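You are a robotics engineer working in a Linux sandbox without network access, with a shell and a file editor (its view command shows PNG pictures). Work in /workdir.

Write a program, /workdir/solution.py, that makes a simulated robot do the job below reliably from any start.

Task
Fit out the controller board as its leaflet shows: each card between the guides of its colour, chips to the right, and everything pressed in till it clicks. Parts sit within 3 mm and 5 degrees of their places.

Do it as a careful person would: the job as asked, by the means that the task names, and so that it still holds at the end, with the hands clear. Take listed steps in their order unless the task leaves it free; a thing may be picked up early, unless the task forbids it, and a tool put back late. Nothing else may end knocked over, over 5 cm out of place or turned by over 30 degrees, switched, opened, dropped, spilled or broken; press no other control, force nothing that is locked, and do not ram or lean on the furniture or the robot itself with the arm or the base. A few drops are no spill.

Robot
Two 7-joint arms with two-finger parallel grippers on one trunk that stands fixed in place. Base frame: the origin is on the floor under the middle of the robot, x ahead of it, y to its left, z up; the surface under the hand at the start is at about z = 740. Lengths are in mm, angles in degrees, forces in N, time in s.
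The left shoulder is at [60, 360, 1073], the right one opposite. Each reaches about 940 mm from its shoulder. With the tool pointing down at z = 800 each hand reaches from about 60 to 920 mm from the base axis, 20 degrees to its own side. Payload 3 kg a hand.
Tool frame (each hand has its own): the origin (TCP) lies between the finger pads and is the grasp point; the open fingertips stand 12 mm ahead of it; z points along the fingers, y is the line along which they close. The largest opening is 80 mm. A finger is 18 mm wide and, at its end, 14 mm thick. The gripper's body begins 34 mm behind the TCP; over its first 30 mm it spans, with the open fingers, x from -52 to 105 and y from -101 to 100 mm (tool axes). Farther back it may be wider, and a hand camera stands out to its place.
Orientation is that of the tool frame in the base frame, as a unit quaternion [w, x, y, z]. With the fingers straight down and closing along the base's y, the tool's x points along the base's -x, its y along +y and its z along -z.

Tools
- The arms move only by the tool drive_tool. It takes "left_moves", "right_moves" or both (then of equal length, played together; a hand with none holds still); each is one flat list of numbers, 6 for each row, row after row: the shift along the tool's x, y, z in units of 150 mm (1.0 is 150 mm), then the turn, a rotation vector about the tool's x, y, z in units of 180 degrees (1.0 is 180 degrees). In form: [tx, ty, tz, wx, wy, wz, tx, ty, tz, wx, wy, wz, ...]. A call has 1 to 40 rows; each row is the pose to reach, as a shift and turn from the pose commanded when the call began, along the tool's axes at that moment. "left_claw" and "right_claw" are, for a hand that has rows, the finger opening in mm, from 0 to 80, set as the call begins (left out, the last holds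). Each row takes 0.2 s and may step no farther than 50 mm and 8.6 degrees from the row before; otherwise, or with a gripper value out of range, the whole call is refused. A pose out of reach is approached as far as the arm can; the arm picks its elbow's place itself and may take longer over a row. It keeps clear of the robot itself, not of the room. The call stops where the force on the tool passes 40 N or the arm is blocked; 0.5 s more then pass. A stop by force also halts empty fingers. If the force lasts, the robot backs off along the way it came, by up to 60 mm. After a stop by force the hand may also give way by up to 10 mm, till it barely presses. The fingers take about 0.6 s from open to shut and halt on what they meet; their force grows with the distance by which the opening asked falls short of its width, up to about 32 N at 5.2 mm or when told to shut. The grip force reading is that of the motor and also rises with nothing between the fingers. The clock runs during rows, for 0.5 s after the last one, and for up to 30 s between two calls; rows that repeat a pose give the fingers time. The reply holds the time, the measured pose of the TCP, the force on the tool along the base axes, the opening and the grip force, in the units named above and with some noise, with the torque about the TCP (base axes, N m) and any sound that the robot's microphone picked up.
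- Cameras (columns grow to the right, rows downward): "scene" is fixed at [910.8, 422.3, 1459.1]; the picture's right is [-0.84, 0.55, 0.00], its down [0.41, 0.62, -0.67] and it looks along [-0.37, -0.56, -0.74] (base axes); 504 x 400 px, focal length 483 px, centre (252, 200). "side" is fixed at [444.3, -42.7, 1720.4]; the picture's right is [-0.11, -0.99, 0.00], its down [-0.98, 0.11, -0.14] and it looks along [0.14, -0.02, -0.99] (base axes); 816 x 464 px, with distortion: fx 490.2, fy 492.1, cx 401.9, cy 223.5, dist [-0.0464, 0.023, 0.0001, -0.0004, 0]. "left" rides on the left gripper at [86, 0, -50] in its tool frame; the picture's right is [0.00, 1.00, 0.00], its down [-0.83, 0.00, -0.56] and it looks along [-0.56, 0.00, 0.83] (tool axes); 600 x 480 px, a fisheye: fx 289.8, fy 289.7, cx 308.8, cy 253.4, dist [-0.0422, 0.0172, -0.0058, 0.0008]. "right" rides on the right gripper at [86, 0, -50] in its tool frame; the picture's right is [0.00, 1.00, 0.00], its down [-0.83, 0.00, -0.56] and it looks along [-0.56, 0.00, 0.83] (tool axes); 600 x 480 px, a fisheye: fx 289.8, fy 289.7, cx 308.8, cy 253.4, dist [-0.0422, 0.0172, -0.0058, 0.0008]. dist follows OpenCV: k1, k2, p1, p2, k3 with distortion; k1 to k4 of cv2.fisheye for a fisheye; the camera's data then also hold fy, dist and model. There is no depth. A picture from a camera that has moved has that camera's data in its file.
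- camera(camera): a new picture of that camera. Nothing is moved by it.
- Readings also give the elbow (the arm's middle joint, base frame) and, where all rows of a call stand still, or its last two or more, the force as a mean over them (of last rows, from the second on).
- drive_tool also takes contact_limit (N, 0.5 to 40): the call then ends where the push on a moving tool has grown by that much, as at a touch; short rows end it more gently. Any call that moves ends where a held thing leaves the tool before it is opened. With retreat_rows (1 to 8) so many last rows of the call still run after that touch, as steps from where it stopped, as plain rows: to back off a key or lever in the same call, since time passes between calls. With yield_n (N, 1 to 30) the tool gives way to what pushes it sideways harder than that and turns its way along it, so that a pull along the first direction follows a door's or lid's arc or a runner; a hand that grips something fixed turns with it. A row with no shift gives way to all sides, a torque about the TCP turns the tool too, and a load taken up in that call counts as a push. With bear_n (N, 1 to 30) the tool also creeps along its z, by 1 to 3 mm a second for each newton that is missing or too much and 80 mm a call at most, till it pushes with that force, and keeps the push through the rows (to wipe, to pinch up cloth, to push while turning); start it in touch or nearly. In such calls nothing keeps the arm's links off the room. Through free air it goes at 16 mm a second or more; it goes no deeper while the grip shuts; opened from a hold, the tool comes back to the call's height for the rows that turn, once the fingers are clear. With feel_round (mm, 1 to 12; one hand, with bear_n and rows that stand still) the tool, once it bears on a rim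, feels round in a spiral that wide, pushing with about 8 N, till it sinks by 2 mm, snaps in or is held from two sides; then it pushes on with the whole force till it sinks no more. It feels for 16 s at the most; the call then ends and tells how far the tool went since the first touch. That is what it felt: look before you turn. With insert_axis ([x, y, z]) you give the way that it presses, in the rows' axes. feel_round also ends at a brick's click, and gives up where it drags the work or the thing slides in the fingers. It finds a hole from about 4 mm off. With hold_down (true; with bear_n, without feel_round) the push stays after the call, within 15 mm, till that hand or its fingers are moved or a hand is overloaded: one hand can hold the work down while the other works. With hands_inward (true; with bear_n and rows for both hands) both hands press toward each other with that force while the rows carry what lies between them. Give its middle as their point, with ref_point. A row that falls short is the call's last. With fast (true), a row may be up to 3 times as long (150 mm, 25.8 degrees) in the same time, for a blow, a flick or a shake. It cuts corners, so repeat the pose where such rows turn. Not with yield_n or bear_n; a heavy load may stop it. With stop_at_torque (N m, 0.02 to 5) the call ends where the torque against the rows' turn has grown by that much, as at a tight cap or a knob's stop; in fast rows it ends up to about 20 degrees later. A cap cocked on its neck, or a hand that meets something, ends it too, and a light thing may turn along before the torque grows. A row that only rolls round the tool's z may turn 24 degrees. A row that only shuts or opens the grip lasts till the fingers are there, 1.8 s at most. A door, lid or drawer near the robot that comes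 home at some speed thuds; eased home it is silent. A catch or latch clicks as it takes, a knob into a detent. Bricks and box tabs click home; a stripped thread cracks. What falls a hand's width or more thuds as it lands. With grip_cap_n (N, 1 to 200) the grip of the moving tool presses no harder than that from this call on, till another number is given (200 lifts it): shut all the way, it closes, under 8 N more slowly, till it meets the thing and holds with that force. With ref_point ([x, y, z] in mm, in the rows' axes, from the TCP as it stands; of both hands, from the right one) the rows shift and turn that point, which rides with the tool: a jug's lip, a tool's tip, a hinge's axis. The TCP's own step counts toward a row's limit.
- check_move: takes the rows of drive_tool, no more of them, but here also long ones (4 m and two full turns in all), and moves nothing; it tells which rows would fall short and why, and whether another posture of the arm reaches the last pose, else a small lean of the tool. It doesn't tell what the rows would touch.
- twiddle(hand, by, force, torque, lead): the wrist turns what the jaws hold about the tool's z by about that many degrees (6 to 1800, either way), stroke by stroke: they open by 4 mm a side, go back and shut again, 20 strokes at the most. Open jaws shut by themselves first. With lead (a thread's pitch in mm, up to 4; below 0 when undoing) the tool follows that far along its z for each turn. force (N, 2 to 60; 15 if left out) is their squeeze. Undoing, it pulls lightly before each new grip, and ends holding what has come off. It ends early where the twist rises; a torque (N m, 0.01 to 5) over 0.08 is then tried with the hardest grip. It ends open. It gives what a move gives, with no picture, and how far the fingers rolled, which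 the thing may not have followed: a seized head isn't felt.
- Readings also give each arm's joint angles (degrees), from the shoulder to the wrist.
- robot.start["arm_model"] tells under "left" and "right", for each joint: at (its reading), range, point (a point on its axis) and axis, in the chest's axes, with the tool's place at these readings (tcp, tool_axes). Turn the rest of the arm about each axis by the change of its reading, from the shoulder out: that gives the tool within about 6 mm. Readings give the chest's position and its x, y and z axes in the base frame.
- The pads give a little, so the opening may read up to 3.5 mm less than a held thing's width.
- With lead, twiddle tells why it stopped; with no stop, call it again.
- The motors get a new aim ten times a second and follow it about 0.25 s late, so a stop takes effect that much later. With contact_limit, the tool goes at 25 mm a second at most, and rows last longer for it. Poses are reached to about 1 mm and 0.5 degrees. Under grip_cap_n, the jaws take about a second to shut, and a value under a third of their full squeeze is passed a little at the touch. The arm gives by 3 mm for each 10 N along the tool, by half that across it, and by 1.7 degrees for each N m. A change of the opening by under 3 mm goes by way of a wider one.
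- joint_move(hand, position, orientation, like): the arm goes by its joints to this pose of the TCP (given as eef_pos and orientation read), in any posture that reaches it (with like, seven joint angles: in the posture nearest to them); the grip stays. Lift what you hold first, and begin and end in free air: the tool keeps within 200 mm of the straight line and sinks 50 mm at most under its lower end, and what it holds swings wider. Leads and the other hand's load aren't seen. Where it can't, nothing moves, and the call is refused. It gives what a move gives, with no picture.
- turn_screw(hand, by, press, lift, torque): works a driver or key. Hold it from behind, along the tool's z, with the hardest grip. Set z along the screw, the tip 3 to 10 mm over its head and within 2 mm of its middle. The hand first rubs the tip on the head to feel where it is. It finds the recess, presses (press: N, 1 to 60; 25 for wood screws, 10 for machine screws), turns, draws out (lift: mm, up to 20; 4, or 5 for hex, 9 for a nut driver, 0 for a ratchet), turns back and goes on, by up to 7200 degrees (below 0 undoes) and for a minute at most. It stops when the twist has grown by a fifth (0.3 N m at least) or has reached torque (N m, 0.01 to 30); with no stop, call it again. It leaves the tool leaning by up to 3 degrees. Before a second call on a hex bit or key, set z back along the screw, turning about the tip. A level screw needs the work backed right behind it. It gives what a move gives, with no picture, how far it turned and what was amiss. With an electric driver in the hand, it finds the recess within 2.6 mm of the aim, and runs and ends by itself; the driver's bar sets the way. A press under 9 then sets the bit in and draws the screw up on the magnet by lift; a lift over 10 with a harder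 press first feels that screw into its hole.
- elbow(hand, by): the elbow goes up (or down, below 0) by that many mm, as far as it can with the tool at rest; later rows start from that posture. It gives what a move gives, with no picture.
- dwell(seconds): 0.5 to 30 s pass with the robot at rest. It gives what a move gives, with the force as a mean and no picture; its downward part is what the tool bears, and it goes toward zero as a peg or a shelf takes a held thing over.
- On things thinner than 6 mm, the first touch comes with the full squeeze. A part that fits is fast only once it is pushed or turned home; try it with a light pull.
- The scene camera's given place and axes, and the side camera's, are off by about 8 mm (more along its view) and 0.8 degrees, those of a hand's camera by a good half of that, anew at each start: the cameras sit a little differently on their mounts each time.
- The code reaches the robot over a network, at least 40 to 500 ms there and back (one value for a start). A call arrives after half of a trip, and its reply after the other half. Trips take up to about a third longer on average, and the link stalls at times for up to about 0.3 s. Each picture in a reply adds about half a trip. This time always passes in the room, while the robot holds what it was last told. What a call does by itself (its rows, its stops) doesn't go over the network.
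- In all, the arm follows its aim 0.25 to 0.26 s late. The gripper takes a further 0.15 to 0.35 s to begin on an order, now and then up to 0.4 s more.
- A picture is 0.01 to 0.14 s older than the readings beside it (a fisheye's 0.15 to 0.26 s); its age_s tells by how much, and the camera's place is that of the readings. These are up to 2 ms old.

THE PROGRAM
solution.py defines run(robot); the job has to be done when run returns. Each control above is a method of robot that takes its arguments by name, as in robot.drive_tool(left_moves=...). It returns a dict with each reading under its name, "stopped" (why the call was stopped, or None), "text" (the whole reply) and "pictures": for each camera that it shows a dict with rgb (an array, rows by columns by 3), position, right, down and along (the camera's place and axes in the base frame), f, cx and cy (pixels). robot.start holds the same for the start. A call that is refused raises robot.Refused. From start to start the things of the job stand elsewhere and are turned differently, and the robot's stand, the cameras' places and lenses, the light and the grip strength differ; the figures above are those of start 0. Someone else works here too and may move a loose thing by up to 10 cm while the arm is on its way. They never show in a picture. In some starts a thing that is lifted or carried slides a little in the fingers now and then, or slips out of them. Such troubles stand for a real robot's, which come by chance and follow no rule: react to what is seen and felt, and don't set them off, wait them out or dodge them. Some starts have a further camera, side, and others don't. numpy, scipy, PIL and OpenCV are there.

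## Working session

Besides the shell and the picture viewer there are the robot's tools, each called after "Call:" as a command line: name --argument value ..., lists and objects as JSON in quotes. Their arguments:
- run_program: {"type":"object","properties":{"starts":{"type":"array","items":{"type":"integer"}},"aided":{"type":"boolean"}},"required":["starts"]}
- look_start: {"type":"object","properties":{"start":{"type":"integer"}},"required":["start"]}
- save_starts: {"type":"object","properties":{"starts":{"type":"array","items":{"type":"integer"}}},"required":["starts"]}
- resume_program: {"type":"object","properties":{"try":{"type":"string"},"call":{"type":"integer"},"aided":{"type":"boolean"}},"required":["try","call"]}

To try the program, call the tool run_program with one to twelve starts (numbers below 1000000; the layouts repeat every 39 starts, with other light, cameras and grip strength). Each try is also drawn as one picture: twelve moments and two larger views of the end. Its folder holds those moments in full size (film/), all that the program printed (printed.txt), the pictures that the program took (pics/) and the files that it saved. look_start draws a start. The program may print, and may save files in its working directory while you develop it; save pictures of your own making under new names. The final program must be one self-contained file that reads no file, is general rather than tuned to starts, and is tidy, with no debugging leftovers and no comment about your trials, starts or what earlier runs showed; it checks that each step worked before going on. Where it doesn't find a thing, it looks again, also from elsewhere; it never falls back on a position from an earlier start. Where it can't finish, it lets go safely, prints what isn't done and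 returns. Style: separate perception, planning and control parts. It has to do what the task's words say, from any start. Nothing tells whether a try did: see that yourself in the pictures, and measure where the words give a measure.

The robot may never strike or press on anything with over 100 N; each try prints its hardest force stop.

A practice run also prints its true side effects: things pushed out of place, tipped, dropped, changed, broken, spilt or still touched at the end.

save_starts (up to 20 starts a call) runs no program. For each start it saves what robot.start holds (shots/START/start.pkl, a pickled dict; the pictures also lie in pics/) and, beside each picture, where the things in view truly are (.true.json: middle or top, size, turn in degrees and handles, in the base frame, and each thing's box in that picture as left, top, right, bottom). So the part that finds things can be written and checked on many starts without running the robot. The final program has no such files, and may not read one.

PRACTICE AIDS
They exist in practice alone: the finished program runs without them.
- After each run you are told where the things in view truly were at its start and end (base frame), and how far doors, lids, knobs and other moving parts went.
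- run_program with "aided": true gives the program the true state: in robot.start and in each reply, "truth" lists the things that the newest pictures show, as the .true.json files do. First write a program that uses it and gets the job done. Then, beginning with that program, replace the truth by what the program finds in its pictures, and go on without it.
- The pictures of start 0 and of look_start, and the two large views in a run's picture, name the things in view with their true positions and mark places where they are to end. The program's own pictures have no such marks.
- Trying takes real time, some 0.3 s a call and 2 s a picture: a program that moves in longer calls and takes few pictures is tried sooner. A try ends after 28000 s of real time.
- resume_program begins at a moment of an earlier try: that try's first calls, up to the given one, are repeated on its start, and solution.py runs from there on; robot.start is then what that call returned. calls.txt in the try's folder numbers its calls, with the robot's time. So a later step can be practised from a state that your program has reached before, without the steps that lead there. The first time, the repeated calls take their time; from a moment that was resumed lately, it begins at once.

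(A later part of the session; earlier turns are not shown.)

```bash
cd /workdir && cat src/d_edges.py src/e_search.py
```

```text
def match_edges(view, shape, pose, others, near, sweep=0):
    """Seek each visible edge point of a shape along its normal in the picture.

    With sweep, the outline is first slid as a whole by up to so many pixels. Returns the points, how
    their pixels move across the edge per mm, how many pixels off the edges were found, and weights.
    """
    edges, rotation, solids = shape.edges, pose[:3, :3], others + [shape.solids.at(pose)]
    points = carry(pose, edges[:, :3])
    sight = points - view.eye
    first, second = (np.einsum("ni,ni->n", edges[:, k:k + 3] @ rotation.T, sight) < 0 for k in (6, 9))
    keep = np.where(edges[:, 13] > 0, first ^ second, first | second) & view.lens.shows(view.project(points), 6)
    keep[keep] = view.cast(solids, unit(sight[keep]))[0] > np.linalg.norm(sight[keep], axis=1) - 1
    if keep.sum() < 4:
        return np.zeros((0, 3)), np.zeros((0, 3)), np.zeros(0), np.zeros(0)
    points, pixels = points[keep], view.project(points[keep])
    motion = np.stack([view.project(points + 0.01 * axis) - pixels for axis in np.eye(3)], -1) / 0.01
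    along = unit(np.einsum("nij,nj->ni", motion, edges[keep, 3:6] @ rotation.T))
    normal = along[:, ::-1] * [1, -1]
    offsets = np.arange(-2 * (near + sweep) - 5, 2 * (near + sweep) + 6) / 2
    line = pixels[:, None] + offsets[:, None] * normal[:, None]
    profile = view.colours(line[:, :, None] + np.array([-0.7, 0.7])[:, None] * along[:, None, None]).mean(2)
    slope = np.linalg.norm(profile[:, 5:-3] - profile[:, 3:-5], axis=-1)
    contrast = slope / (np.linalg.norm(profile[:, 4:-4], axis=-1) + 0.4)

    sides = view.cast(solids, view.rays(np.vstack([pixels - 1.5 * normal, pixels + 1.5 * normal])))[1].reshape(2, -1, 1)
    chance = np.where(sides == UNKNOWN, 0.6, CHANCES[view.encode(profile), sides])
    fitting = (chance[0, :, :-8] + 0.1) * (chance[1, :, 8:] + 0.1) * np.where(sides[0] == sides[1], 0.4, 1)
    strength, offsets = contrast / (contrast + 0.1) * fitting, offsets[4:-4]

    rows, expected = np.arange(len(points)), np.zeros(len(points))
    if sweep:
        shifts = grid(*[np.arange(-sweep, sweep + 0.1, 1.0)] * 2)
        across = shifts[np.linalg.norm(shifts, axis=1) <= sweep] @ normal.T
        expected = across[strength[rows, np.rint(2 * (across - offsets[0])).astype(int)].sum(1).argmax()]
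    crest = (slope[:, 1:-1] >= slope[:, :-2]) & (slope[:, 1:-1] > slope[:, 2:])
    merit = crest * strength[:, 1:-1] * np.exp(-((offsets[1:-1] - expected[:, None]) / near) ** 2)
    best = merit.argmax(1) + 1
    before, top, after = (slope[rows, best + k] for k in (-1, 0, 1))
    found = offsets[best] + np.clip((after - before) / (4 * (2 * top - before - after) + 1e-6), -0.25, 0.25)
    weight = strength[rows, best] * (merit.max(1) > 0.01) * (np.abs(found - expected) <= near)
    return points, np.einsum("ni,nij->nj", normal, motion), found, weight


def robust_step(rates, found, weight, offset, sigma, scale):
    """Least squares that shrugs off false matches and keeps the unknowns near their expected values."""
    residual = np.zeros(len(found))
    for _ in range(4):
        weighted = rates.T * (weight / (1 + (residual / scale) ** 2))
        step = np.linalg.solve(weighted @ rates + np.diag(sigma ** -2.0), weighted @ found - offset * sigma ** -2.0)
        residual = found - rates @ step
    return step


def refine(views, shape, pose, others, sigma, pivot=None, stages=((4, 0), (3, 0), (2, 0), (2, 0))):
    """Fit a pose to the edges in the views; sigma is its doubt in shift and turn along the pivot's axes."""
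    pivot = frame(carry(pose, shape.body)) if pivot is None else pivot
    relative, change, sigma = inverse(pivot) @ pose, np.zeros(6), np.maximum(sigma, 1e-3)
    for near, sweep in stages:
        moved = nudged(pivot, change)
        matches = [match_edges(view, shape, moved @ relative, others, near, sweep) for view in views]
        points, gradient, found, weight = (np.concatenate(column) for column in zip(*matches))
        turning = np.radians(np.cross(points - moved[:3, 3], gradient))
        rates = np.hstack([gradient @ pivot[:3, :3], turning @ pivot[:3, :3]])
        change += robust_step(rates, found, weight / 2, change, sigma, near / 3)
    return nudged(pivot, change) @ relative
# How freely a thing can shift and turn: lying on the table, standing in a slot, between the fingers, or anywhere.
ON_TABLE, IN_SLOT = np.array([1, 1, 0, 0, 0, 4]), np.array([1, 1, 0.05, 0.1, 0.1, 1])
IN_HAND, ANY_WAY = np.array([1, 0, 1, 0, 3, 0]), np.array([1, 1, 1, 4, 4, 4])


def votes(views, material, points):
    """How much more the views speak for the material at each point than for the backdrop, from -1 to 1."""
    total, count = 0, 1
    for view in views:
        codes, behind = view.read(points)
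        tells = (behind != UNKNOWN) & (behind != material)
        total, count = total + tells * (CHANCES[codes, material] - CHANCES[codes, behind]), count + tells
    return total / count


def merit(views, shape, poses):
    """For each pose, the area of skin in square mm whose pixels the shape explains better than the backdrop."""
    points, normals, own, seen = shape.patches
    points, total = carry(poses, points), 0
    for view in views:
        way = unit(carry(inverse(poses), view.eye) - shape.body)
        area = (way @ normals.T).clip(0) * seen[(way @ WAYS.T).argmax(1)]
        codes, behind = view.read(points)
        gain = CHANCES[codes, own] - np.where(own == GROUND, 0.5, CHANCES[codes, behind])
        total = total + (area * gain * (behind != UNKNOWN)).sum(1)
    return total


def above_table(shape, poses):
    return shifted(poses, np.multiply.outer((-shape.clearance(poses)).clip(0), EZ))


def search(views, shape, poses, sigma, rounds=6, count=120, axes=np.eye(3)):
    """Improve on the best of the poses by ever smaller random changes; returns the pose and its merit."""
    poses = above_table(shape, poses)
    random, scores = np.random.default_rng(0), merit(views, shape, poses)
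    for k in range(rounds):
        best = np.argsort(-scores)[:10]
        parents = poses[random.choice(best, count)]
        pivots = frame(carry(parents, shape.body), axes)
        trials = nudged(pivots, random.normal(size=(count, 6)) * sigma * 0.7 ** k) @ inverse(pivots) @ parents
        trials = above_table(shape, trials)
        poses, scores = np.concatenate([poses[best], trials]), np.append(scores[best], merit(views, shape, trials))
    return poses[scores.argmax()], scores.max()


def agreement(views, shape, pose, others):
    """How much better the shape explains the pixels it covers than the backdrop does.

    Returns that gain, from -1 to 1, and the area in square mm that it is drawn from, over all views.
    """
    gain, area, skin = 0.0, 1e-6, carry(pose, shape.skin)
    for view in views:
        outline = view.project(skin)
        outline = outline[view.lens.shows(outline)]
        if len(outline) < 4:
            continue
        stride = int(np.sqrt(np.ptp(outline, axis=0).prod() / 1500)) + 1
        pixels = grid(*(np.arange(int(low), high, stride) for low, high in zip(outline.min(0), outline.max(0) + 1)))
        rays = view.rays(pixels)
        distance, material = shape.solids.at(pose).cast(view.eye, rays)
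        depth, behind = view.cast(others, rays)
        tells = (distance < depth + 0.5) & (behind != UNKNOWN) & (behind != material) & view.lens.shows(pixels)
        codes = view.codes[tuple(pixels[tells, ::-1].astype(int).T)]
        size = (distance[tells] * stride / view.lens.focal[0]) ** 2
        gain += size @ (CHANCES[codes, material[tells]] - CHANCES[codes, behind[tells]])
        area += size.sum()
    return gain / area, area


def nearest_views(views, place, count=7):
    """The views that show a place from closest by."""
    around = place + grid((-8, 8), (-8, 8), (0, 8))
    showing = [view for view in views if np.mean(view.read(around)[1] != UNKNOWN) > 0.3]
    return sorted(showing, key=lambda view: np.linalg.norm(view.eye - place))[:count]


def candidates(views, shape, low, high, count=4):
    """The places within a box where the views most speak for the shape's main colour."""
    axes = [np.arange(a, b, 6.0) for a, b in zip(low, high)]
    points = grid(*axes)
    volume = votes(views, shape.colour, points).reshape([len(axis) for axis in axes])
    volume = gaussian_filter(volume.clip(0), (0.8, 0.8, 0.6), mode="nearest").ravel()
    for _ in range(count):
        if volume.max() < 0.12:
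            return
        close = np.linalg.norm(points - points[volume.argmax()], axis=1) < 1.3 * np.linalg.norm(shape.half)
        yield np.average(points[close], 0, (volume[close] - 0.6 * volume.max()).clip(0))
        volume[close] = 0


def settled(shape, pose):
    """The pose of rest on the table that this pose nearly is, or None."""
    body = carry(pose, shape.body)
    for rest, spin in itertools.product(shape.rests, shape.spins):
        swing = pose @ spin @ inverse(rest)
        if swing[2, 2] > np.cos(np.radians(9 if shape.turns > 2 else 5)):
            resting = shape.resting(rest, body[:2], np.degrees(np.arctan2(swing[1, 0], swing[0, 0])))
            return resting if abs(carry(resting, shape.body) - body)[2] < 2 else None
    return None


def freedom(shape, pose):
    """How a thing that stays put in this pose may be off it."""
    if settled(shape, pose) is not None:
        return ON_TABLE
    return IN_SLOT if pose[2, 2] > 0.997 else ANY_WAY / 3


def best_of(views, shape, poses, others, favour):
    """The pose that agrees best with the views, each weighed by its favour, and its gain."""
    gains, areas = np.transpose([agreement(views, shape, pose, others) for pose in poses])
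    best = (gains * areas * favour).argmax()
    return poses[best], gains[best]


def polish(views, shape, pose, others):
    """The exact pose near a rough one."""
    pose = refine(views, shape, pose, others, 3 * ANY_WAY)
    resting = settled(shape, pose)
    if resting is None:
        return above_table(shape, pose)
    return refine(views, shape, resting, others, ON_TABLE, stages=((2, 0),) * 2)


def fit_at(views, shape, place, others):
    """The pose of a thing of this shape near a place, and its agreement with the views."""
    views = nearest_views(views, place)
    if not views:
        return None, -1
    size, starts = min(np.linalg.norm(shape.half) / 4, 15), []
    for yaws in np.split(np.arange(0, 360, 10), 4)[:max(4 // shape.turns, 1)]:
        starts += [(shape.resting(rest, place[:2], yaws), np.array([size, size, 0, 0, 0, 10])) for rest in shape.rests]
        if shape.entry:
            starts.append((yawed(place, yaws) @ frame(-shape.body), np.array([size, size, size, 2, 2, 10])))
    if shape.entry:
        tumbled = frame(place, Rotation.random(300, random_state=0).as_matrix())
        starts.append((tumbled @ frame(-shape.body), 4 * ANY_WAY))
    guesses = [search(views, shape, poses, sigma, rounds=3, count=50) + (sigma,) for poses, sigma in starts
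               if abs(carry(poses[0], shape.body)[2] - place[2]) < 20]
    guesses = [search(views, shape, pose[None], sigma * 0.6)
               for pose, _, sigma in sorted(guesses, key=lambda guess: -guess[1])[:4]]
    poses = [polish(views, shape, pose, others) for pose, score in guesses
             if score > 0.8 * max(other for _, other in guesses)]
    favour = [1 if settled(shape, pose) is None else 1.08 if pose[2, 2] < 0.9 else 1.15 for pose in poses]
    return best_of(views, shape, poses, others, favour) if poses else (None, -1)
```

```bash
cd /workdir && cat src/f_calibrate.py src/g_scene.py
```

```text
PRINT_HEIGHT, PRINT_SCALE, PATCH = 12, 1.5, 10


def match_printing(views, board, reach):
    """The same marks of the board's printing in pairs of views: view numbers and rays in the cameras."""
    axes = [np.arange(-half, half, 1 / PRINT_SCALE) for half in (105, 200)]
    plane = carry(board, grid(*axes, [PRINT_HEIGHT])).reshape(len(axes[0]), -1, 3)
    reach, solids = int(reach * PRINT_SCALE), [SHAPES["board"].solids.at(board)]
    flats, bare = [], []
    for view in views:
        flats.append(view.colours(view.project(plane)).mean(-1))
        points = plane[2::5, 2::5].reshape(-1, 3)
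        seen = view.cast(solids, unit(points - view.eye))[1] == CIRCUIT
        seen &= view.lens.shows(view.project(points)) & (np.linalg.norm(points - view.eye, axis=1) < 370)
        seen = cv2.resize(seen.reshape(plane[2::5, 2::5].shape[:2]).astype(np.float32), plane.shape[1::-1])
        bare.append(cv2.blur(seen, (2 * PATCH, 2 * PATCH)) > 0.8)
    matches = []
    for i, flat in enumerate(flats):
        marks = cv2.goodFeaturesToTrack(cv2.GaussianBlur(flat, (0, 0), 1), 40, 0.03, PATCH, blockSize=9,
                                        mask=bare[i].astype(np.uint8))
        marks = [] if marks is None else marks[:, 0, ::-1].astype(int)
        for j in range(i):
            shared = [mark for mark in marks if bare[j][tuple(mark)]]
            if len(shared) < 4:
                continue
            likeness = [cv2.matchTemplate(window(flats[j], mark, PATCH + reach), window(flat, mark, PATCH),
                                          cv2.TM_CCOEFF_NORMED) for mark in shared]
            votes = cv2.GaussianBlur((np.clip(likeness, 0, 1) ** 6).sum(0), (0, 0), 2)
            common = np.array(np.unravel_index(votes.argmax(), votes.shape))
            for mark, scores in zip(shared, likeness):
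                offset, score = summit(window(scores, common, 6))
                if score > 0.8:
                    moved = np.append((common - reach + offset) / PRINT_SCALE, 0) @ board[:3, :3].T
                    matches.append((i, j, *(unit(plane[tuple(mark)] + shift - views[k].eye) @ views[k].pose[:3, :3]
                                            for k, shift in ((i, 0), (j, moved)))))
    return [np.array(column) for column in zip(*matches)]


def window(image, centre, radius):
    return cv2.getRectSubPix(image, (2 * radius + 1,) * 2, (float(centre[1]), float(centre[0])))


def summit(scores):
    """Where the highest score lies from the middle, between the pixels, and its value."""
    row, column = np.unravel_index(scores.argmax(), scores.shape)
    if min(row, column) == 0 or max(row, column) == len(scores) - 1:
        return np.zeros(2), 0
    before, top, after = (scores[[row + k, row], [column, column + k]] for k in (-1, 0, 1))
    return [row, column] + (after - before) / (2 * (2 * top - before - after) + 1e-9) - len(scores) // 2, top[0]


def calibrate(views, board, reach):
    """Correct the views' poses such that all agree on the printing.

    Returns how each hand's camera sits off its stated place, and the share of marks that agree.
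    """
    matches = match_printing(views, board, reach)
    if not matches:
        return np.zeros((2, 6)), 0
    stated = np.array([view.stated for view in views])
    owner = [HANDS.index(view.camera) for view in views]

    def corrected(unknowns):
        changes = unknowns.reshape(-1, 6)
        return nudged(stated, changes[owner] + changes[2:])

    def gaps(unknowns):
        poses, ends = corrected(unknowns), []
        for index, rays in zip(matches[:2], matches[2:]):
            eye, way = poses[index, :3, 3], np.einsum("nij,nj->ni", poses[index, :3, :3], rays)
            ends.append(eye + way * (TABLE + PRINT_HEIGHT - eye[:, 2:]) / way[:, 2:])
        return (ends[0] - ends[1])[:, :2].ravel()

    sigma = np.array([4, 4, 8, 0.6, 0.6, 0.6] * 2 + [0.15, 0.15, 0.15, 0.04, 0.04, 0.04] * len(views))
    unknowns = np.zeros(len(sigma))
    for scale in (8, 3, 1, 0.5, 0.3):
        gap = gaps(unknowns)
        rates = np.transpose([gaps(unknowns + step) - gap for step in np.eye(len(sigma)) * 1e-3]) / 1e-3
        unknowns += robust_step(rates, -gap, 2 / scale / (1 + (gap / scale) ** 2), unknowns, sigma, scale)
    for view, pose in zip(views, corrected(unknowns)):
        view.pose = pose
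    return unknowns[:12].reshape(2, 6), np.mean(np.abs(gaps(unknowns)) < 0.5)
@dataclass(eq=False)
class Thing:
    """A thing and what is known of it. Its pose is None while it is lost or in a hand."""
    kind: str
    pose: np.ndarray = None
    last_seen: np.ndarray = None
    held: bool = False
    step: int = None
    seated: bool = False

    @property
    def shape(self):
        return SHAPES[self.kind]

    @property
    def place(self):
        return carry(self.pose, self.shape.body)

    def lose(self, place=None):
        self.last_seen = self.place if place is None else place
        self.pose, self.held, self.step, self.seated = None, False, None, False


class Scene:
    """All that the robot knows of the bench."""

    def __init__(self, start):
        self.errors = np.zeros((2, 6))
        self.first_views = [View(picture, name, read_pose(start, name) if name in HANDS else None, 80)
                            for name, picture in start["pictures"].items()]
        self.table_colours = {view.camera: view.table_colour for view in self.first_views}
        self.board, self.leaflet, self.block, self.stand = map(Thing, ("board", "leaflet", "block", "stand"))
        self.parts = [Thing(kind) for kind, _ in STEPS]

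    def view(self, picture, hand, tool, opening):
        view = View(picture, hand, tool, opening, self.table_colours[hand])
        view.pose = nudged(view.stated, self.errors[HANDS.index(hand)])
        return view

    def loose(self):
        """The things that may move, those that are easiest to tell apart first."""
        return [self.stand, self.block] + sorted(self.parts, key=lambda part: part.kind == "relay")

    def lost(self):
        return [thing for thing in self.loose() if thing.pose is None and not thing.held]

    def socket(self, step):
        return self.board.pose @ STEPS[step][1]

    def slots(self, kind):
        """The stand or block that can hold such a part upright, and the part's poses in its slots."""
        if "card" in kind and self.stand.pose is not None:
            chips_right = yawed((0, 0, 0), 0 if self.stand.pose[1, 1] > 0 else 180)
            return self.stand, [frame((0, y, SLOT_FLOOR)) @ chips_right @ CARD_LEAN for y in STAND_SLOTS]
        if kind == "fuse" and self.block.pose is not None:
            return self.block, [frame((0, y, SLOT_FLOOR)) for y in BLOCK_SLOTS]
        return None, []

    def surroundings(self):
        """The walls of the corner that the bench stands in, and the next workplace on the left."""
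        if self.board.pose is None:
            return [box("unknown", (400, 2000), (0, 300), (1050, 0)).at(frame(TABLE * EZ))]
        solids = [box("unknown", (2000, 400), (0, 1300), (0, -745)), box("unknown", (400, 2000), (0, 1300), (520, 0)),
                  box("unknown", (800, 400), (0, 60), (0, 660)), box("unknown", (800, 2000), (0, 0.2), (-840, 0)),
                  box("unknown", (200, 600), (0, 297), (100, 620)).at(frame(90 * EX) @ LEAFLET_LEAN)]
        if self.leaflet.pose is None:
            solids.append(box("unknown", (2, 700), (0, 297)).at(frame(90 * EX) @ LEAFLET_LEAN))
        return [group.at(frame(self.board.pose[:3, 3])) for group in solids]

    def solids(self, *without):
        things = [self.board, self.leaflet] + self.loose()
        return self.surroundings() + [thing.shape.solids.at(thing.pose) for thing in things
                                      if thing.pose is not None and thing not in without]

    def guess_board(self, views):
        for view in views:
            view.paint([], anew=True)
        poses = frame(grid(np.arange(500, 1000, 25), np.arange(-300, 300, 25), [TABLE]))
        self.board.pose = search(views, SHAPES["board's rim"], poses, np.array([15, 15, 0, 0, 0, 2]))[0]

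    def measure_board(self, views):
        """Calibrate the hands' cameras on the board, and place it and its leaflet; tells whether that worked."""
        for reach in (16, 4):
            self.errors, quality = calibrate(views, self.board.pose, reach)
            for view in views:
                view.paint([], anew=True)
            pose = search(views, SHAPES["board's rim"], self.board.pose[None], np.array([8, 8, 0, 0, 0, 2]))[0]
            self.board.pose = refine(views, self.board.shape, pose, [], 5 * ON_TABLE, stages=((4, 4), (3, 0), (2, 0)))
        for view in views:
            view.paint([self.board.shape.solids.at(self.board.pose)])
        poses = self.board.pose @ frame(grid(np.arange(85, 160, 8), np.arange(-150, 200, 20), [0]))
        self.leaflet.pose = search(views, SHAPES["leaflet's foot"], poses, np.array([4, 12, 0, 0, 0, 1.5]))[0]
        gain = agreement(views, self.board.shape, self.board.pose, self.surroundings())[0]
        return quality > 0.4 and gain > 0.3

    def seek(self, views, nearby=False):
        """Find the lost things in the views, all over the bench or only near where they were."""
        for view in views:
            view.paint(self.solids(), anew=True)
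        found = []
        for thing in self.lost():
            corners = self.board.pose[:2, 3] + [(-440, -540), (270, 440)]
            if nearby and thing.last_seen is not None:
                corners = np.clip(thing.last_seen[:2] + [[-170], [170]], *corners)
            thing.pose = self.find_in_slots(views, thing)
            if thing.pose is None:
                thing.pose = self.find(views, thing, *corners)
            if thing.pose is not None:
                found.append(thing)
                for view in views:
                    view.paint([thing.shape.solids.at(thing.pose)])
        for thing in found:
            self.measure(nearest_views(views, thing.place + 15 * EZ) or views, thing)
            self.note_socket(thing)

    def find_in_slots(self, views, thing):
        holder, slots = self.slots(thing.kind)
        if not slots:
            return None
        views, others, shape = nearest_views(views, holder.place + 80 * EZ), self.solids(), thing.shape
        slots = holder.pose @ np.array(slots)
        support = votes(views, shape.colour, carry(slots, shape.body + grid((-8, 0, 8), (-3, 3), [4]))) if views else 0
        if np.max(support) < 0.2:
            return None
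        pose = search(views, shape, slots[None, support.mean(1).argmax()], np.array([2, 2, 0, 0, 0, 0]), rounds=3)[0]
        pose = refine(views, shape, pose, others, 2 * IN_SLOT)
        return pose if agreement(views, shape, pose, others)[0] > (0.25 if holder is self.stand else 0.6) else None

    def find(self, views, thing, low, high):
        """The best fit at the places whose colour suggests the thing, or None."""
        layers = [(TABLE + 4, TABLE + 38), (TABLE + 38, TABLE + 66), (TABLE + 70, TABLE + 95)]
        others, best, most = self.solids(), None, 0.3
        for bottom, top in layers:
            for place in candidates(views, thing.shape, (*low, bottom), (*high, top)):
                pose, gain = fit_at(views, thing.shape, place, others)
                if gain > most and not join(others).contains(carry(pose, thing.shape.body)):
                    best, most = pose, gain
                if most > (0.5 if thing.shape.turns > 1 else 0.4):
                    return best
        return best

    def measure(self, views, thing):
        """Refine a thing's pose now that its neighbours are known; a card may turn out to face the other way."""
        shape, others, sigma = thing.shape, self.solids(thing), 2 * freedom(thing.shape, thing.pose)
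        poses = [thing.pose, thing.pose @ yawed((0, 0, 0), 180)][:1 + ("card" in thing.kind)]
        poses = [refine(views, shape, pose, others, sigma, stages=((4, 3), (2, 0), (2, 0))) for pose in poses]
        thing.pose = best_of(views, shape, poses, others, [1.03, 1][:len(poses)])[0]

    def note_socket(self, thing):
        """Mark a part that stands in a socket of its kind."""
        for step, (kind, _) in enumerate(STEPS):
            offs = difference(self.socket(step), thing.pose @ thing.shape.spins)
            within = np.abs(offs) < [3, 3, min(thing.shape.entry - 1, 20), 8, 8, 10]
            if kind == thing.kind and within.all(1).any():
                thing.step = step

    def review(self, view, target=None):
        """Lose what a new view doesn't show in its place, and refine the target; tells whether all is there."""
        gone = []
        for thing in self.loose():
            if thing.pose is None or thing.seated or np.linalg.norm(thing.place - view.eye) > 330:
                continue
            pose, gain, area = thing.pose, *agreement([view], thing.shape, thing.pose, self.solids(thing))
            if thing is target and area > 40:
                pose, gain = self.track(view, thing)
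            if (gain < 0.1 and area > 40) if thing is target else (gain < -0.1 and area > 150):
                gone.append(thing)
            thing.pose = pose
        for thing in gone:
            thing.lose()
        return not gone

    def track(self, view, thing):
        """A thing's pose in one view, and its gain, which is -1 if it has clearly moved."""
        shape, others, sigma = thing.shape, self.solids(thing), freedom(thing.shape, thing.pose)
        view.paint(others, anew=True)
        moved = search([view], shape, thing.pose[None], np.array([5, 5, 0, 0, 0, 6 * (shape.turns < 3)]))[0]
        poses = [refine([view], shape, pose, others, sigma, stages=((3, 3), (2, 0), (2, 0)))
                 for pose in (thing.pose, moved)]
        pose, gain = best_of([view], shape, poses, others, (1.1, 1))
        return pose, gain if np.linalg.norm(carry(pose, shape.body) - thing.place) < 5 else -1

    def grip_on(self, view, shape, tool, grip):
        """The tool's pose in the frame of what it holds, as a view shows it, or None if it isn't there."""
        return grip

    def heights(self, views):
        """How far each part in a socket stands above its place; NaN where the views show that it isn't there."""
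        heights = {}
        for part in [part for part in self.parts if part.step is not None]:
            shape, others, socket = part.shape, self.solids(part), self.socket(part.step)
            poses = [refine(views, shape, shifted(socket, rise * EZ), others, 0.3 * IN_SLOT + [0, 0, 3, 0, 0, 0])
                     for rise in (0, 7)]
            pose, gain = best_of(views, shape, poses, others, (1.02, 1))
            heights[part] = np.nan if gain < -0.1 else pose[2, 3] - socket[2, 3]
        return heights
```

```bash
cd /workdir && cat src/k_motion.py src/l_plan.py
```

```text
# ======================================================================================
# Planning
# ======================================================================================

MARGINS = (12, 8, 5, 3, 2, 1)
MARGIN_COSTS = np.array([0, 0.2, 0.6, 1.4, 3, 6, np.inf])
SAFE_HEIGHT = TABLE + 110
DOWN = np.diag([-1.0, 1, -1])


class Kinematics:
    """Joint angles to tool poses and back, for many poses at once."""

    def __init__(self, start, hand):
        model = start["arm_model"][hand]
        chest = frame(start["chest position"], np.transpose(start["chest axes"]))
        self.axes = unit(np.array(model["axis"]) @ chest[:3, :3].T)
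        self.points = carry(chest, np.array(model["point"], float))
        self.tool = chest @ frame(model["tcp"], np.transpose(model["tool_axes"]))
        self.at = np.array(model["at"])
        self.low, self.high = np.transpose(model["range"]) + [[6], [-6]]
        self.cross = np.cross(np.eye(3), self.axes[:, None])
        self.shoulder = self.points[0]
        self.side = np.sign(self.shoulder[1])

    def forward(self, joints):
        """The tool's poses, and a point on and the direction of each joint's axis."""
        angles = np.radians(joints - self.at)[..., None, None]
        turns = np.eye(3) + np.sin(angles) * self.cross + (1 - np.cos(angles)) * (self.cross @ self.cross)
        steps = frame(self.points - (turns @ self.points[..., None])[..., 0], turns)
        links = [steps[..., 0, :, :]]
        for i in range(1, 7):
            links.append(links[-1] @ steps[..., i, :, :])
        links = np.stack(links, -3)
        points = (links[..., :3, :3] @ self.points[..., None])[..., 0] + links[..., :3, 3]
        return links[..., -1, :, :] @ self.tool, points, (links[..., :3, :3] @ self.axes[..., None])[..., 0]

    def solve(self, poses, seeds, rounds=25):
        """Joint angles near the seeds that reach the poses, and whether they do."""
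        joints = np.clip(seeds, self.low, self.high)
        ease = np.array([1, 1, 0.15, 1, 1, 1, 1])
        for _ in range(rounds):
            tool, points, axes = self.forward(joints)
            twist = np.cross(tool[:, :3, :3], poses[:, :3, :3], axis=1).sum(2) / 2
            facing = np.einsum("nij,nij->n", tool[:, :3, :3], poses[:, :3, :3]) > 1
            twist = np.where(facing[:, None], twist, unit(twist))
            error = np.hstack([(poses[:, :3, 3] - tool[:, :3, 3]) / 300, twist])
            if np.abs(error).max() < 2e-4:
                break
            jacobian = np.concatenate([np.cross(axes, tool[:, None, :3, 3] - points) / 300, axes], 2)
            weighted = jacobian * ease[:, None]
            damping = (1e-4 + 0.05 * (error ** 2).sum(1))[:, None, None] * np.eye(6)
            step = weighted @ np.linalg.solve(np.swapaxes(jacobian, 1, 2) @ weighted + damping, error[..., None])
            joints = np.clip(joints + np.clip(np.degrees(step[..., 0]), -30, 30), self.low, self.high)
        return joints, np.abs(error).max(1) < 1e-3

    def seeds(self, poses, swivel):
        """A posture with the elbow up, turned toward each pose."""
        wrist = poses[:, :3, 3] - 207 * poses[:, :3, 2] - self.shoulder
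        bearing = np.degrees(np.arctan2(wrist[:, 1], wrist[:, 0]))
        joints = np.tile([0.0, 30, swivel, 100, 0, 50, 0], (len(poses), 1))
        joints[:, 0] = bearing * self.axes[0, 2] - swivel * 0.7
        tool, _, axes = self.forward(joints)
        a, b = tool[:, :3, :2], poses[:, :3, :2]
        sine = np.einsum("nij,ni->n", np.cross(a, b, axis=1), axes[:, 6])
        roll = np.degrees(np.arctan2(sine, np.einsum("nij,nij->n", a, b)))
        middle = (self.low[6] + self.high[6]) / 2
        joints[:, 6] = (roll - middle + 180) % 360 - 180 + middle
        return joints

    def stretch(self, poses):
        """The least distance from shoulder to wrist that each pose needs."""
        axis = poses[..., :3, 2]
        offset = poses[..., :3, 3] - 207 * axis - self.shoulder
        along = (offset * axis).sum(-1)
        return np.hypot(along, np.linalg.norm(offset - along[..., None] * axis, axis=-1) - 88)

    def bulk(self, joints):
        """Points on the skin of the elbow, the forearm and the wrist."""
        tool, points, _ = self.forward(joints)
        elbow, wrist = points[:, 3], points[:, 4]
        balls = ((elbow, 128), (0.6 * elbow + 0.4 * wrist, 105), (0.25 * elbow + 0.75 * wrist, 105), (wrist, 75),
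                 (carry(tool, -190 * EZ), 65))
        ways = unit(grid((-1, 0, 1), (-1, 0, 1), (-1, 0)))
        return np.concatenate([centre[:, None] + radius * ways for centre, radius in balls], 1)


class Terrain:
    """The height of everything as seen from above, grown sideways by each of the margins."""

    CORNER, SIZE = np.array([100, -900]), np.array([1200, 1600])

    def __init__(self, groups):
        height = np.full(self.SIZE, TABLE, np.float32)
        solids = join(groups)
        for pose, half, is_round in zip(solids.pose, solids.half, solids.round):
            if half.min() > 0.3:
                self.stamp(height, pose, np.maximum(half, 3), is_round)
        self.height, self.levels = height, {}
        for margin in range(1, MARGINS[0] + 1):
            shape = cv2.MORPH_RECT if margin % 5 in (2, 4) else cv2.MORPH_CROSS
            height = cv2.dilate(height, cv2.getStructuringElement(shape, (3, 3)))
            if margin in MARGINS:
                self.levels[margin] = height.ravel()

    def stamp(self, height, pose, half, is_round):
        extent = np.abs(pose[:3, :3]) @ half
        low, high = (np.clip(np.rint(pose[:2, 3] + side * (extent[:2] + 1)) - self.CORNER, 0, self.SIZE).astype(int)
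                     for side in (-1, 1))
        patch, top = height[low[0]:high[0], low[1]:high[1]], pose[2, 3] + extent[2]
        if patch.size > 1e5 and pose[2, 2] > 0.999:
            np.maximum(patch, top, out=patch)
        elif patch.size:
            above = grid(np.arange(low[0], high[0]), np.arange(low[1], high[1]), [top + 1]) + [*self.CORNER, 0]
            drop = pierce(carry(inverse(pose), above), -pose[2, :3], half, is_round)
            np.maximum(patch, (top + 1 - drop).reshape(patch.shape), out=patch)

    def cells(self, points):
        x, y = (np.clip(points[..., k] + (0.5 - self.CORNER[k]).item(), 0, self.SIZE[k] - 1).astype(np.int32)
                for k in (0, 1))
        return x * self.SIZE[1].item() + y

    def room(self, points, skim=False):
        """For each set of points, the index of the widest margin that it keeps.

        Points that skim may come close to what is right under them.
        """
        cells, heights = self.cells(points).ravel(), points[..., 2].ravel()
        tight = np.flatnonzero(heights < self.levels[MARGINS[0]][cells] + MARGINS[0])
        rank = np.zeros(len(points), int)
        for margin in MARGINS:
            tight = tight[heights[tight] < self.levels[margin][cells[tight]] + (0.7 if skim else margin)]
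            rank[np.unique(tight // points.shape[1])] += 1
        return rank

    def room_at(self, poses, points, skim=False):
        """The same for points that are carried to each of the poses."""
        poses, points = poses.astype(np.float32), points.astype(np.float32)
        return np.concatenate([self.room(carry(poses[k:k + 400], points), skim) for k in range(0, len(poses) + 1, 400)])

    def free_spots(self, low, high, count=3):
        """Places between two corners with much bare table around them."""
        room = cv2.distanceTransform((self.height < TABLE + 1).astype(np.uint8), cv2.DIST_L2, 5)
        places = grid(np.arange(low[0], high[0], 10), np.arange(low[1], high[1], 10))
        room = np.minimum(room.ravel()[self.cells(places)], 125)
        score = np.where(room > 40, room - 0.1 * np.linalg.norm(places - places.mean(0), axis=1), -np.inf)
        spots = []
        while len(spots) < count and score.max() > -np.inf:
            spots.append(places[score.argmax()])
            score[np.linalg.norm(places - spots[-1], axis=1) < 150] = -np.inf
        return spots


def hand_skin():
    """Points on the shut fingers, and on the rest of the hand with some room to spare."""
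    fingers, rest = hand_solids(0.02)
    tips = np.unique(fingers.lattice(6, skin=True)[0].round(2), axis=0)
    fine, coarse = (rest.lattice(step, inset=-1.5, skin=True)[0] for step in (8, 16))
    return tips, np.vstack([fine[fine[:, 2] > -53], coarse[coarse[:, 2] <= -53]])


FINGER_SKIN, HAND_SKIN = hand_skin()


def finger_skin(opening):
    return FINGER_SKIN + np.outer(np.sign(FINGER_SKIN[:, 1]), EY * opening / 2)


class Router:
    """Postures and joint paths of one arm that keep clear of the terrain."""

    def __init__(self, arm, terrain, opening=0.0, load=np.zeros((0, 3))):
        self.arm, self.terrain = arm, terrain
        self.skin = np.vstack([finger_skin(opening), load, HAND_SKIN])

    def postures(self, poses, rise=0):
        """Joint angles for each pose, from which the tool can also rise, and what they cost."""
        joints, costs = np.zeros((len(poses), 7)), np.full(len(poses), np.inf)
        for swivel, penalty in ((0, 0), (-30, 0.3), (30, 0.5), (-60, 0.8), (-90, 1.2)):
            rows = np.flatnonzero((costs > penalty + 0.5) & (self.arm.stretch(poses) < 717))
            if not len(rows):
                break
            low, reached = self.arm.solve(poses[rows], self.arm.seeds(poses[rows], swivel))
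            high, risen = self.arm.solve(shifted(poses[rows], rise * EZ), low)
            free = self.terrain.room(np.hstack([self.arm.bulk(low), self.arm.bulk(high)])) == 0
            bent = np.clip(1.5 - np.abs(low[:, 5]) / 15, 0, 2) + np.clip(np.abs(low[:, 4]) / 40 - 1.5, 0, 2)
            cost = np.where(reached & risen & free & (np.abs(high - low).max(1) < 45), penalty + bent, np.inf)
            better = cost < costs[rows]
            joints[rows[better]], costs[rows[better]] = low[better], cost[better]
        return joints, costs

    def follow(self, joints, pose):
        """The posture at a pose near the given one, or None."""
        found, reached = self.arm.solve(pose[None], joints[None])
        return found[0] if reached[0] else None

    def pose(self, joints):
        return self.arm.forward(joints)[0]

    def rise(self, poses):
        """How far the hand and its load have to rise to be over all that may stand on the table."""
        return SAFE_HEIGHT - poses[..., 2, 3] - (poses[..., 2, :3] @ self.skin.T).min(-1)

    def approach(self, pose):
        """From how high above a pose the hand has to move with care."""
        rises = np.arange(10, 101, 5)
        return rises[self.terrain.room_at(shifted(pose, np.outer(rises, EZ)), self.skin).clip(1).argmin()]

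    def room(self, path):
        return np.maximum(self.terrain.room_at(self.pose(path), self.skin), self.terrain.room(self.arm.bulk(path)))

    def is_free(self, start, goal):
        path = np.linspace(start, goal, int(np.abs(goal - start).max() / 1.5) + 3)
        rank, rise = self.room(path), self.rise(self.pose(path))
        return rank.max() <= max(1, rank[0], rank[-1]) and rank[1:-1].max() < len(MARGINS) \
            and rise.max() <= max(12, rise[0] + 1, rise[-1] + 1)

    def bow(self, start, goal):
        """How far the tool strays from the straight line, and how far it sinks under its lower end."""
        places = self.pose(np.linspace(start, goal, 9))[:, :3, 3]
        stray = np.linalg.norm(np.cross(places - places[0], unit(places[-1] - places[0])), axis=1).max()
        return stray, places[[0, -1], 2].min() - places[:, 2].min()

    def straight(self, start, pose, tolerance):
        """Postures along a straight line to the pose, or None."""
        goal = self.follow(start, pose)
        if goal is None or self.bow(start, goal)[0] <= tolerance:
            return None if goal is None else [goal]
        here = self.pose(start)
        first = self.straight(start, nudged(here, difference(here, pose) / 2), tolerance)
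        second = first and self.straight(first[-1], pose, tolerance)
        return second and first + second

    def split(self, start, goal):
        stray, sink = self.bow(start, goal)
        if stray < 150 and sink < 35:
            return [goal]
        return self.split(start, (start + goal) / 2) + self.split((start + goal) / 2, goal)

    def route(self, start, goal):
        """Postures that lead from start to goal, over higher ground where need be, or None."""
        def raised(joints, rise):
            higher = self.follow(joints, shifted(self.pose(joints), rise * EZ)) if rise else None
            return [] if higher is None else [higher]

        middle = (start + goal) / 2
        tucked = np.array([middle[0], -15, 0, 120, 0, 70, middle[6]])
        rises = sorted(itertools.product((0, 50, 110, 190), repeat=2), key=lambda pair: sum(pair) + 60 * all(pair))
        for via, (first, last) in itertools.product(([], [tucked]), rises):
            stops = [start] + raised(start, first) + via + raised(goal, last) + [goal]
            if all(self.is_free(a, b) for a, b in zip(stops, stops[1:])):
                return [joints for a, b in zip(stops, stops[1:]) for joints in self.split(a, b)]
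        return None


def viewpoints(mount, target, distance, yaw, pitch):
    """Poses of the tool that aim its camera at the target, from the one asked for to easier ones."""
    poses = []
    for farther, lean, share in ((0, 0, 1), (25, 0, 1), (0, 15, 1), (30, 15, 1), (30, 25, 1), (30, 25, 0.7),
                                 (70, 30, 0.5)):
        rotation = turn(-lean * EY) @ turn(share * yaw * EZ) @ turn(pitch * EY) @ DOWN
        poses.append(frame(target - rotation @ (mount[:3, 3] + (distance + farther) * mount[:3, 2]), rotation))
    return np.array(poses)
PAD = grid(np.arange(-8.5, 9), [0], np.arange(-9.5, 12))
# How much wider than a part the fingers may be opened beside it, and what that costs.
GAPS = ((14, 0), (9, 0.4), (6, 1.2), (3.5, 3))
TRANSFER_COST, PRESS_COST = 4, 2.5
# The range of y in which each hand keeps clear of the other arm when that is parked.
DOMAINS = {"right": (-np.inf, 250), "left": (-200, np.inf)}


def pinches(shape):
    """The ways to close the fingers on a shape: a frame whose y is that way, the half sizes in it, and a cost."""
    sideways = yawed(shape.body, np.arange(0, max(360 // shape.turns, 90), 90))
    ways = [(way, np.abs(shape.half @ way[:3, :3]), abs(way[0, 1]) * max(shape.body[2] - 40, 0) / 12)
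            for way in sideways]
    endways = frame(shape.height / 2 * EZ, np.transpose([[EY, EZ, EX], [-EY, -EZ, EX]], (0, 2, 1)))
    return ways + [(way, np.array([shape.half[1], shape.height / 2, shape.half[0]]), 2) for way in endways
                   if shape.height < 60]


@lru_cache(None)
def grasps_of(shape):
    """Ways to hold a shape, but for its symmetry: the tool's poses in its frame, and what each costs."""
    poses, costs = [], []
    for (way, half, penalty), pitch in itertools.product(pinches(shape), range(-180, 180, 5)):
        endways, rotation = abs(way[2, 1]) > 0.5, turn(pitch * EY) @ DOWN
        if endways and abs(pitch - 90) > 15 and (shape.turns > 2 or pitch < 0):
            continue
        pad, side = PAD @ rotation.T, -1 if rotation[0, 2] < 0 else 1
        across = np.append(side * (half[0] - 1.5 - (side * pad[:, 0]).max() - 2.5 * np.arange(-4, 10)), 0)
        places = grid(across, [0], np.arange(half[2] + 8, -half[2] - 9, -2.5))
        face, scale = ((3.5, 1, half[2]), 2.2) if shape.turns > 2 and not endways else (half, 1)
        touching = (np.abs(places[:, None] + pad) < face).all(-1)
        count = touching.sum(1) + 1e-6
        on_pad = touching @ PAD / count[:, None]
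        off_centre = np.abs(places[:, 0] + on_pad @ rotation[0])
        shallow = (np.abs(places - 11 * rotation[:, 2]) > half).any(1)
        cost = (180 / scale / count - 0.6).clip(0) + 0.15 * off_centre + 0.04 * (np.abs(on_pad[:, 0]) + half[1])
        for k in np.flatnonzero((scale * count > 45) & (off_centre < 6) & (on_pad[:, 2] > 0.9) & shallow):
            tool = way @ frame(places[k], rotation)
            x, y, z = carry(inverse(tool), shape.skin).T
            between = y[(np.abs(x) < 8) & (z < 10.5) & (z > -9)]
            if z.min() > -28 and np.abs(y[(np.abs(x) < 11) & (z < 14)]).max() < half[1] + 0.2 \
                    and (not endways or (len(between) and np.ptp(between) > 2 * half[1] - 0.5)):
                poses.append(tool)
                costs.append(cost[k] + penalty)
    return np.array(poses), np.array(costs)


def width_at(shape, grips):
    """How wide the shape is between the fingers."""
    return 2 * np.append(shape.half[:2], shape.height / 2)[np.abs(grips[..., :3, 1]).argmax(-1)]


@dataclass(eq=False)
class Stop:
    """A place where a part can be let go: on the "table", in a "slot", or "loosely" or "home" in its socket."""
    way: str
    pose: np.ndarray
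    holder: Thing = None

    @property
    def final(self):
        return self.way in ("loosely", "home")


@dataclass
class Transfer:
    """One hand takes a part with one grip and lets it go at a stop, where it is to have the target's pose."""
    hand: str
    grip: np.ndarray
    opening: float
    stop: Stop
    target: np.ndarray
    release: float
    cost: float


def socket_stops(shape, socket):
    loosely = [Stop("loosely", shifted(socket, (shape.entry - 2.5) * EZ))] if shape.entry < 20 else []
    return [Stop("home", socket)] + loosely


class Planner:
    """Finds the cheapest chain of transfers that takes a part to one of its goals."""

    def __init__(self, arms, solids, shape, failures=(), held=None):
        """Failures are pairs of a hand and a tool's pose to be avoided; held is the hand and grip that have it."""
        self.terrain, self.shape, self.failures, self.held = Terrain(solids), shape, failures, held
        self.routers = [Router(arms[name], self.terrain) for name in HANDS]
        self.grips, self.grip_costs = grasps_of(shape)
        if held:
            self.grips, self.grip_costs = np.vstack([self.grips, [held[1]]]), np.append(self.grip_costs, 0)
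        self.widths = width_at(shape, self.grips).round()
        self.families = np.unique(self.grips[:, :3, :3].round(3) + 0, axis=0, return_inverse=True)[1].ravel()
        self.ratings = {}

    def clearance_costs(self, tools, widths, ease):
        """What the hand's closeness to other things costs at each pose, and the best opening there."""
        costs, openings = np.full(len(tools), np.inf), np.zeros(len(tools))
        tilt, slant = np.degrees(np.arccos((-tools[:, 2, 2]).clip(-1, 1))), np.abs(tools[:, 2, 1])
        rows = np.flatnonzero((tilt < 62) & (slant < 0.42) & (tools[:, 2, 3] > TABLE + 12))
        body = MARGIN_COSTS[self.terrain.room_at(tools[rows], HAND_SKIN)]
        rows, body = rows[body < np.inf], body[body < np.inf]
        for width, (gap, penalty) in itertools.product(np.unique(widths), GAPS):
            some = rows[(widths[rows] == width) & (costs[rows] > penalty * ease[rows])]
            fingers = finger_skin(min(width + gap, 80))
            cost = MARGIN_COSTS[self.terrain.room_at(tools[some], fingers, skim=True)] + penalty * ease[some]
            openings[some[cost < costs[some]]] = width + gap
            costs[some] = np.minimum(costs[some], cost)
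        costs[rows] += body + (tilt[rows] / 50) ** 2 + 8 * slant[rows]
        return costs, openings

    def reach_costs(self, tools, families, clearance):
        """What each pose costs each arm; one posture is sought for each family of like poses."""
        costs = np.full((len(HANDS), len(tools)), np.inf)
        for cost, name, router in zip(costs, HANDS, self.routers):
            stretch, (low, high) = router.arm.stretch(tools), DOMAINS[name]
            rows = np.flatnonzero((clearance < np.inf) & (stretch < 712) & (low < tools[:, 1, 3])
                                  & (tools[:, 1, 3] < high))
            rows = rows[np.argsort(clearance[rows])]
            _, first, family = np.unique(families[rows], return_index=True, return_inverse=True)
            cost[rows] = router.postures(tools[rows[first]], 110)[1][family] + (stretch[rows] - 690).clip(0) / 15
            for _, failed in filter(lambda failure: failure[0] == name, self.failures):
                cost[rows] += 2.5 * (np.linalg.norm(difference(failed, tools[rows]), axis=1) < 22)
        return costs

    def rate(self, stops):
        """For each stop, hand and grip: the cost, and the part's spin and the opening that go with it."""
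        new = [stop for stop in stops if stop not in self.ratings]
        if new:
            tools = np.array([stop.pose for stop in new])[:, None, None] @ self.shape.spins[:, None] @ self.grips
            layout, tools = tools.shape[:3], tools.reshape(-1, 4, 4)
            stop, spin, grip = np.indices(layout).reshape(3, -1)
            ease = np.array([0.4 if stop.final else 1 for stop in new])
            clearance, openings = self.clearance_costs(tools, self.widths[grip], ease[stop])
            families = np.ravel_multi_index((stop, spin, self.families[grip]), layout)
            costs = (clearance + self.reach_costs(tools, families, clearance)).reshape(-1, *layout)
            for stop, cost, opening in zip(new, costs.swapaxes(0, 1), openings.reshape(layout)):
                self.ratings[stop] = cost.min(1), cost.argmin(1), opening
        return np.array([self.ratings[stop][0] for stop in stops])

    def choice(self, stop, hand, grip):
        _, spins, openings = self.ratings[stop]
        return self.shape.spins[spins[hand, grip]], openings[spins[hand, grip], grip]

    def chain(self, start, goals, between):
        """The first transfer of the cheapest chain, or None. With no start, the part is in a hand."""
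        stops = goals + between
        rates = self.rate(stops)
        to_go = np.array([PRESS_COST * (stop.way == "loosely") for stop in goals] + [np.inf] * len(between))
        for _ in range(4):
            holding = (rates + to_go[:, None, None]).min(0) + self.grip_costs + TRANSFER_COST
            to_go[len(goals):] = (rates[len(goals):] + holding).min((1, 2))
        if start:
            totals = self.rate([start])[0] + holding
            hand, grip = np.unravel_index(totals.argmin(), totals.shape)
            cost, (spin, opening) = totals[hand, grip], self.choice(start, hand, grip)
        else:
            hand, grip = HANDS.index(self.held[0]), -1
            cost, spin, opening = holding[hand, grip], np.eye(4), 0
        if cost == np.inf:
            return None
        stop = stops[(rates[:, hand, grip] + to_go).argmin()]
        last_spin, release = self.choice(stop, hand, grip)
        return Transfer(HANDS[hand], spin @ self.grips[grip], opening, stop, stop.pose @ last_spin @ inverse(spin),
                        release, cost)

    def table_stops(self, spots, rests):
        return [Stop("table", self.shape.resting(rest, spot, yaw)) for spot in spots for rest in rests
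                for yaw in range(0, 360 // self.shape.turns if abs(rest[2, 2]) > 0.9 else 360, 45)]

    def plan(self, pose, goals, slots, spots):
        """The next transfer for a part, by way of slots and spots on the table where that is better."""
        start, between, best = None if self.held else Stop("table", pose), [], None
        if start and self.rate([start]).min() == np.inf:
            return None
        rests = self.shape.rests[[rest[2, 2] > -0.9 and abs(rest[2, 0]) < 0.9 for rest in self.shape.rests]]
        for more, bound in (([], 3), (slots, 4.5), (self.table_stops(spots, rests), np.inf)):
            between += more
            best = self.chain(start, goals, between)
            if best and best.cost < bound * TRANSFER_COST:
                break
        return best

    def press(self, pose):
        """The hand and the tool's pose with which shut fingers best touch the top of the part, or None."""
        leans = [0 * EX] + [angle * axis for angle in (-35, -25, -15, 15, 25, 35) for axis in (EX, EY)]
        rotations = (turn(np.outer(np.arange(0, 360, 15), EZ))[:, None] @ turn(leans) @ DOWN).reshape(-1, 3, 3)
        lowest = -np.sign(rotations[:, 2].round(3)) * [9, 14, 12]
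        tools = frame(carry(pose, self.shape.height * EZ), rotations) @ frame(-lowest)
        clearance = (MARGIN_COSTS[self.terrain.room_at(tools, np.vstack([FINGER_SKIN, HAND_SKIN]))]
                     + 12 * (1 + rotations[:, 2, 2]))
        costs = clearance + self.reach_costs(tools, np.arange(len(tools)), clearance)
        hand, best = np.unravel_index(costs.argmin(), costs.shape)
        return (HANDS[hand], tools[best]) if costs.min() < np.inf else None
```

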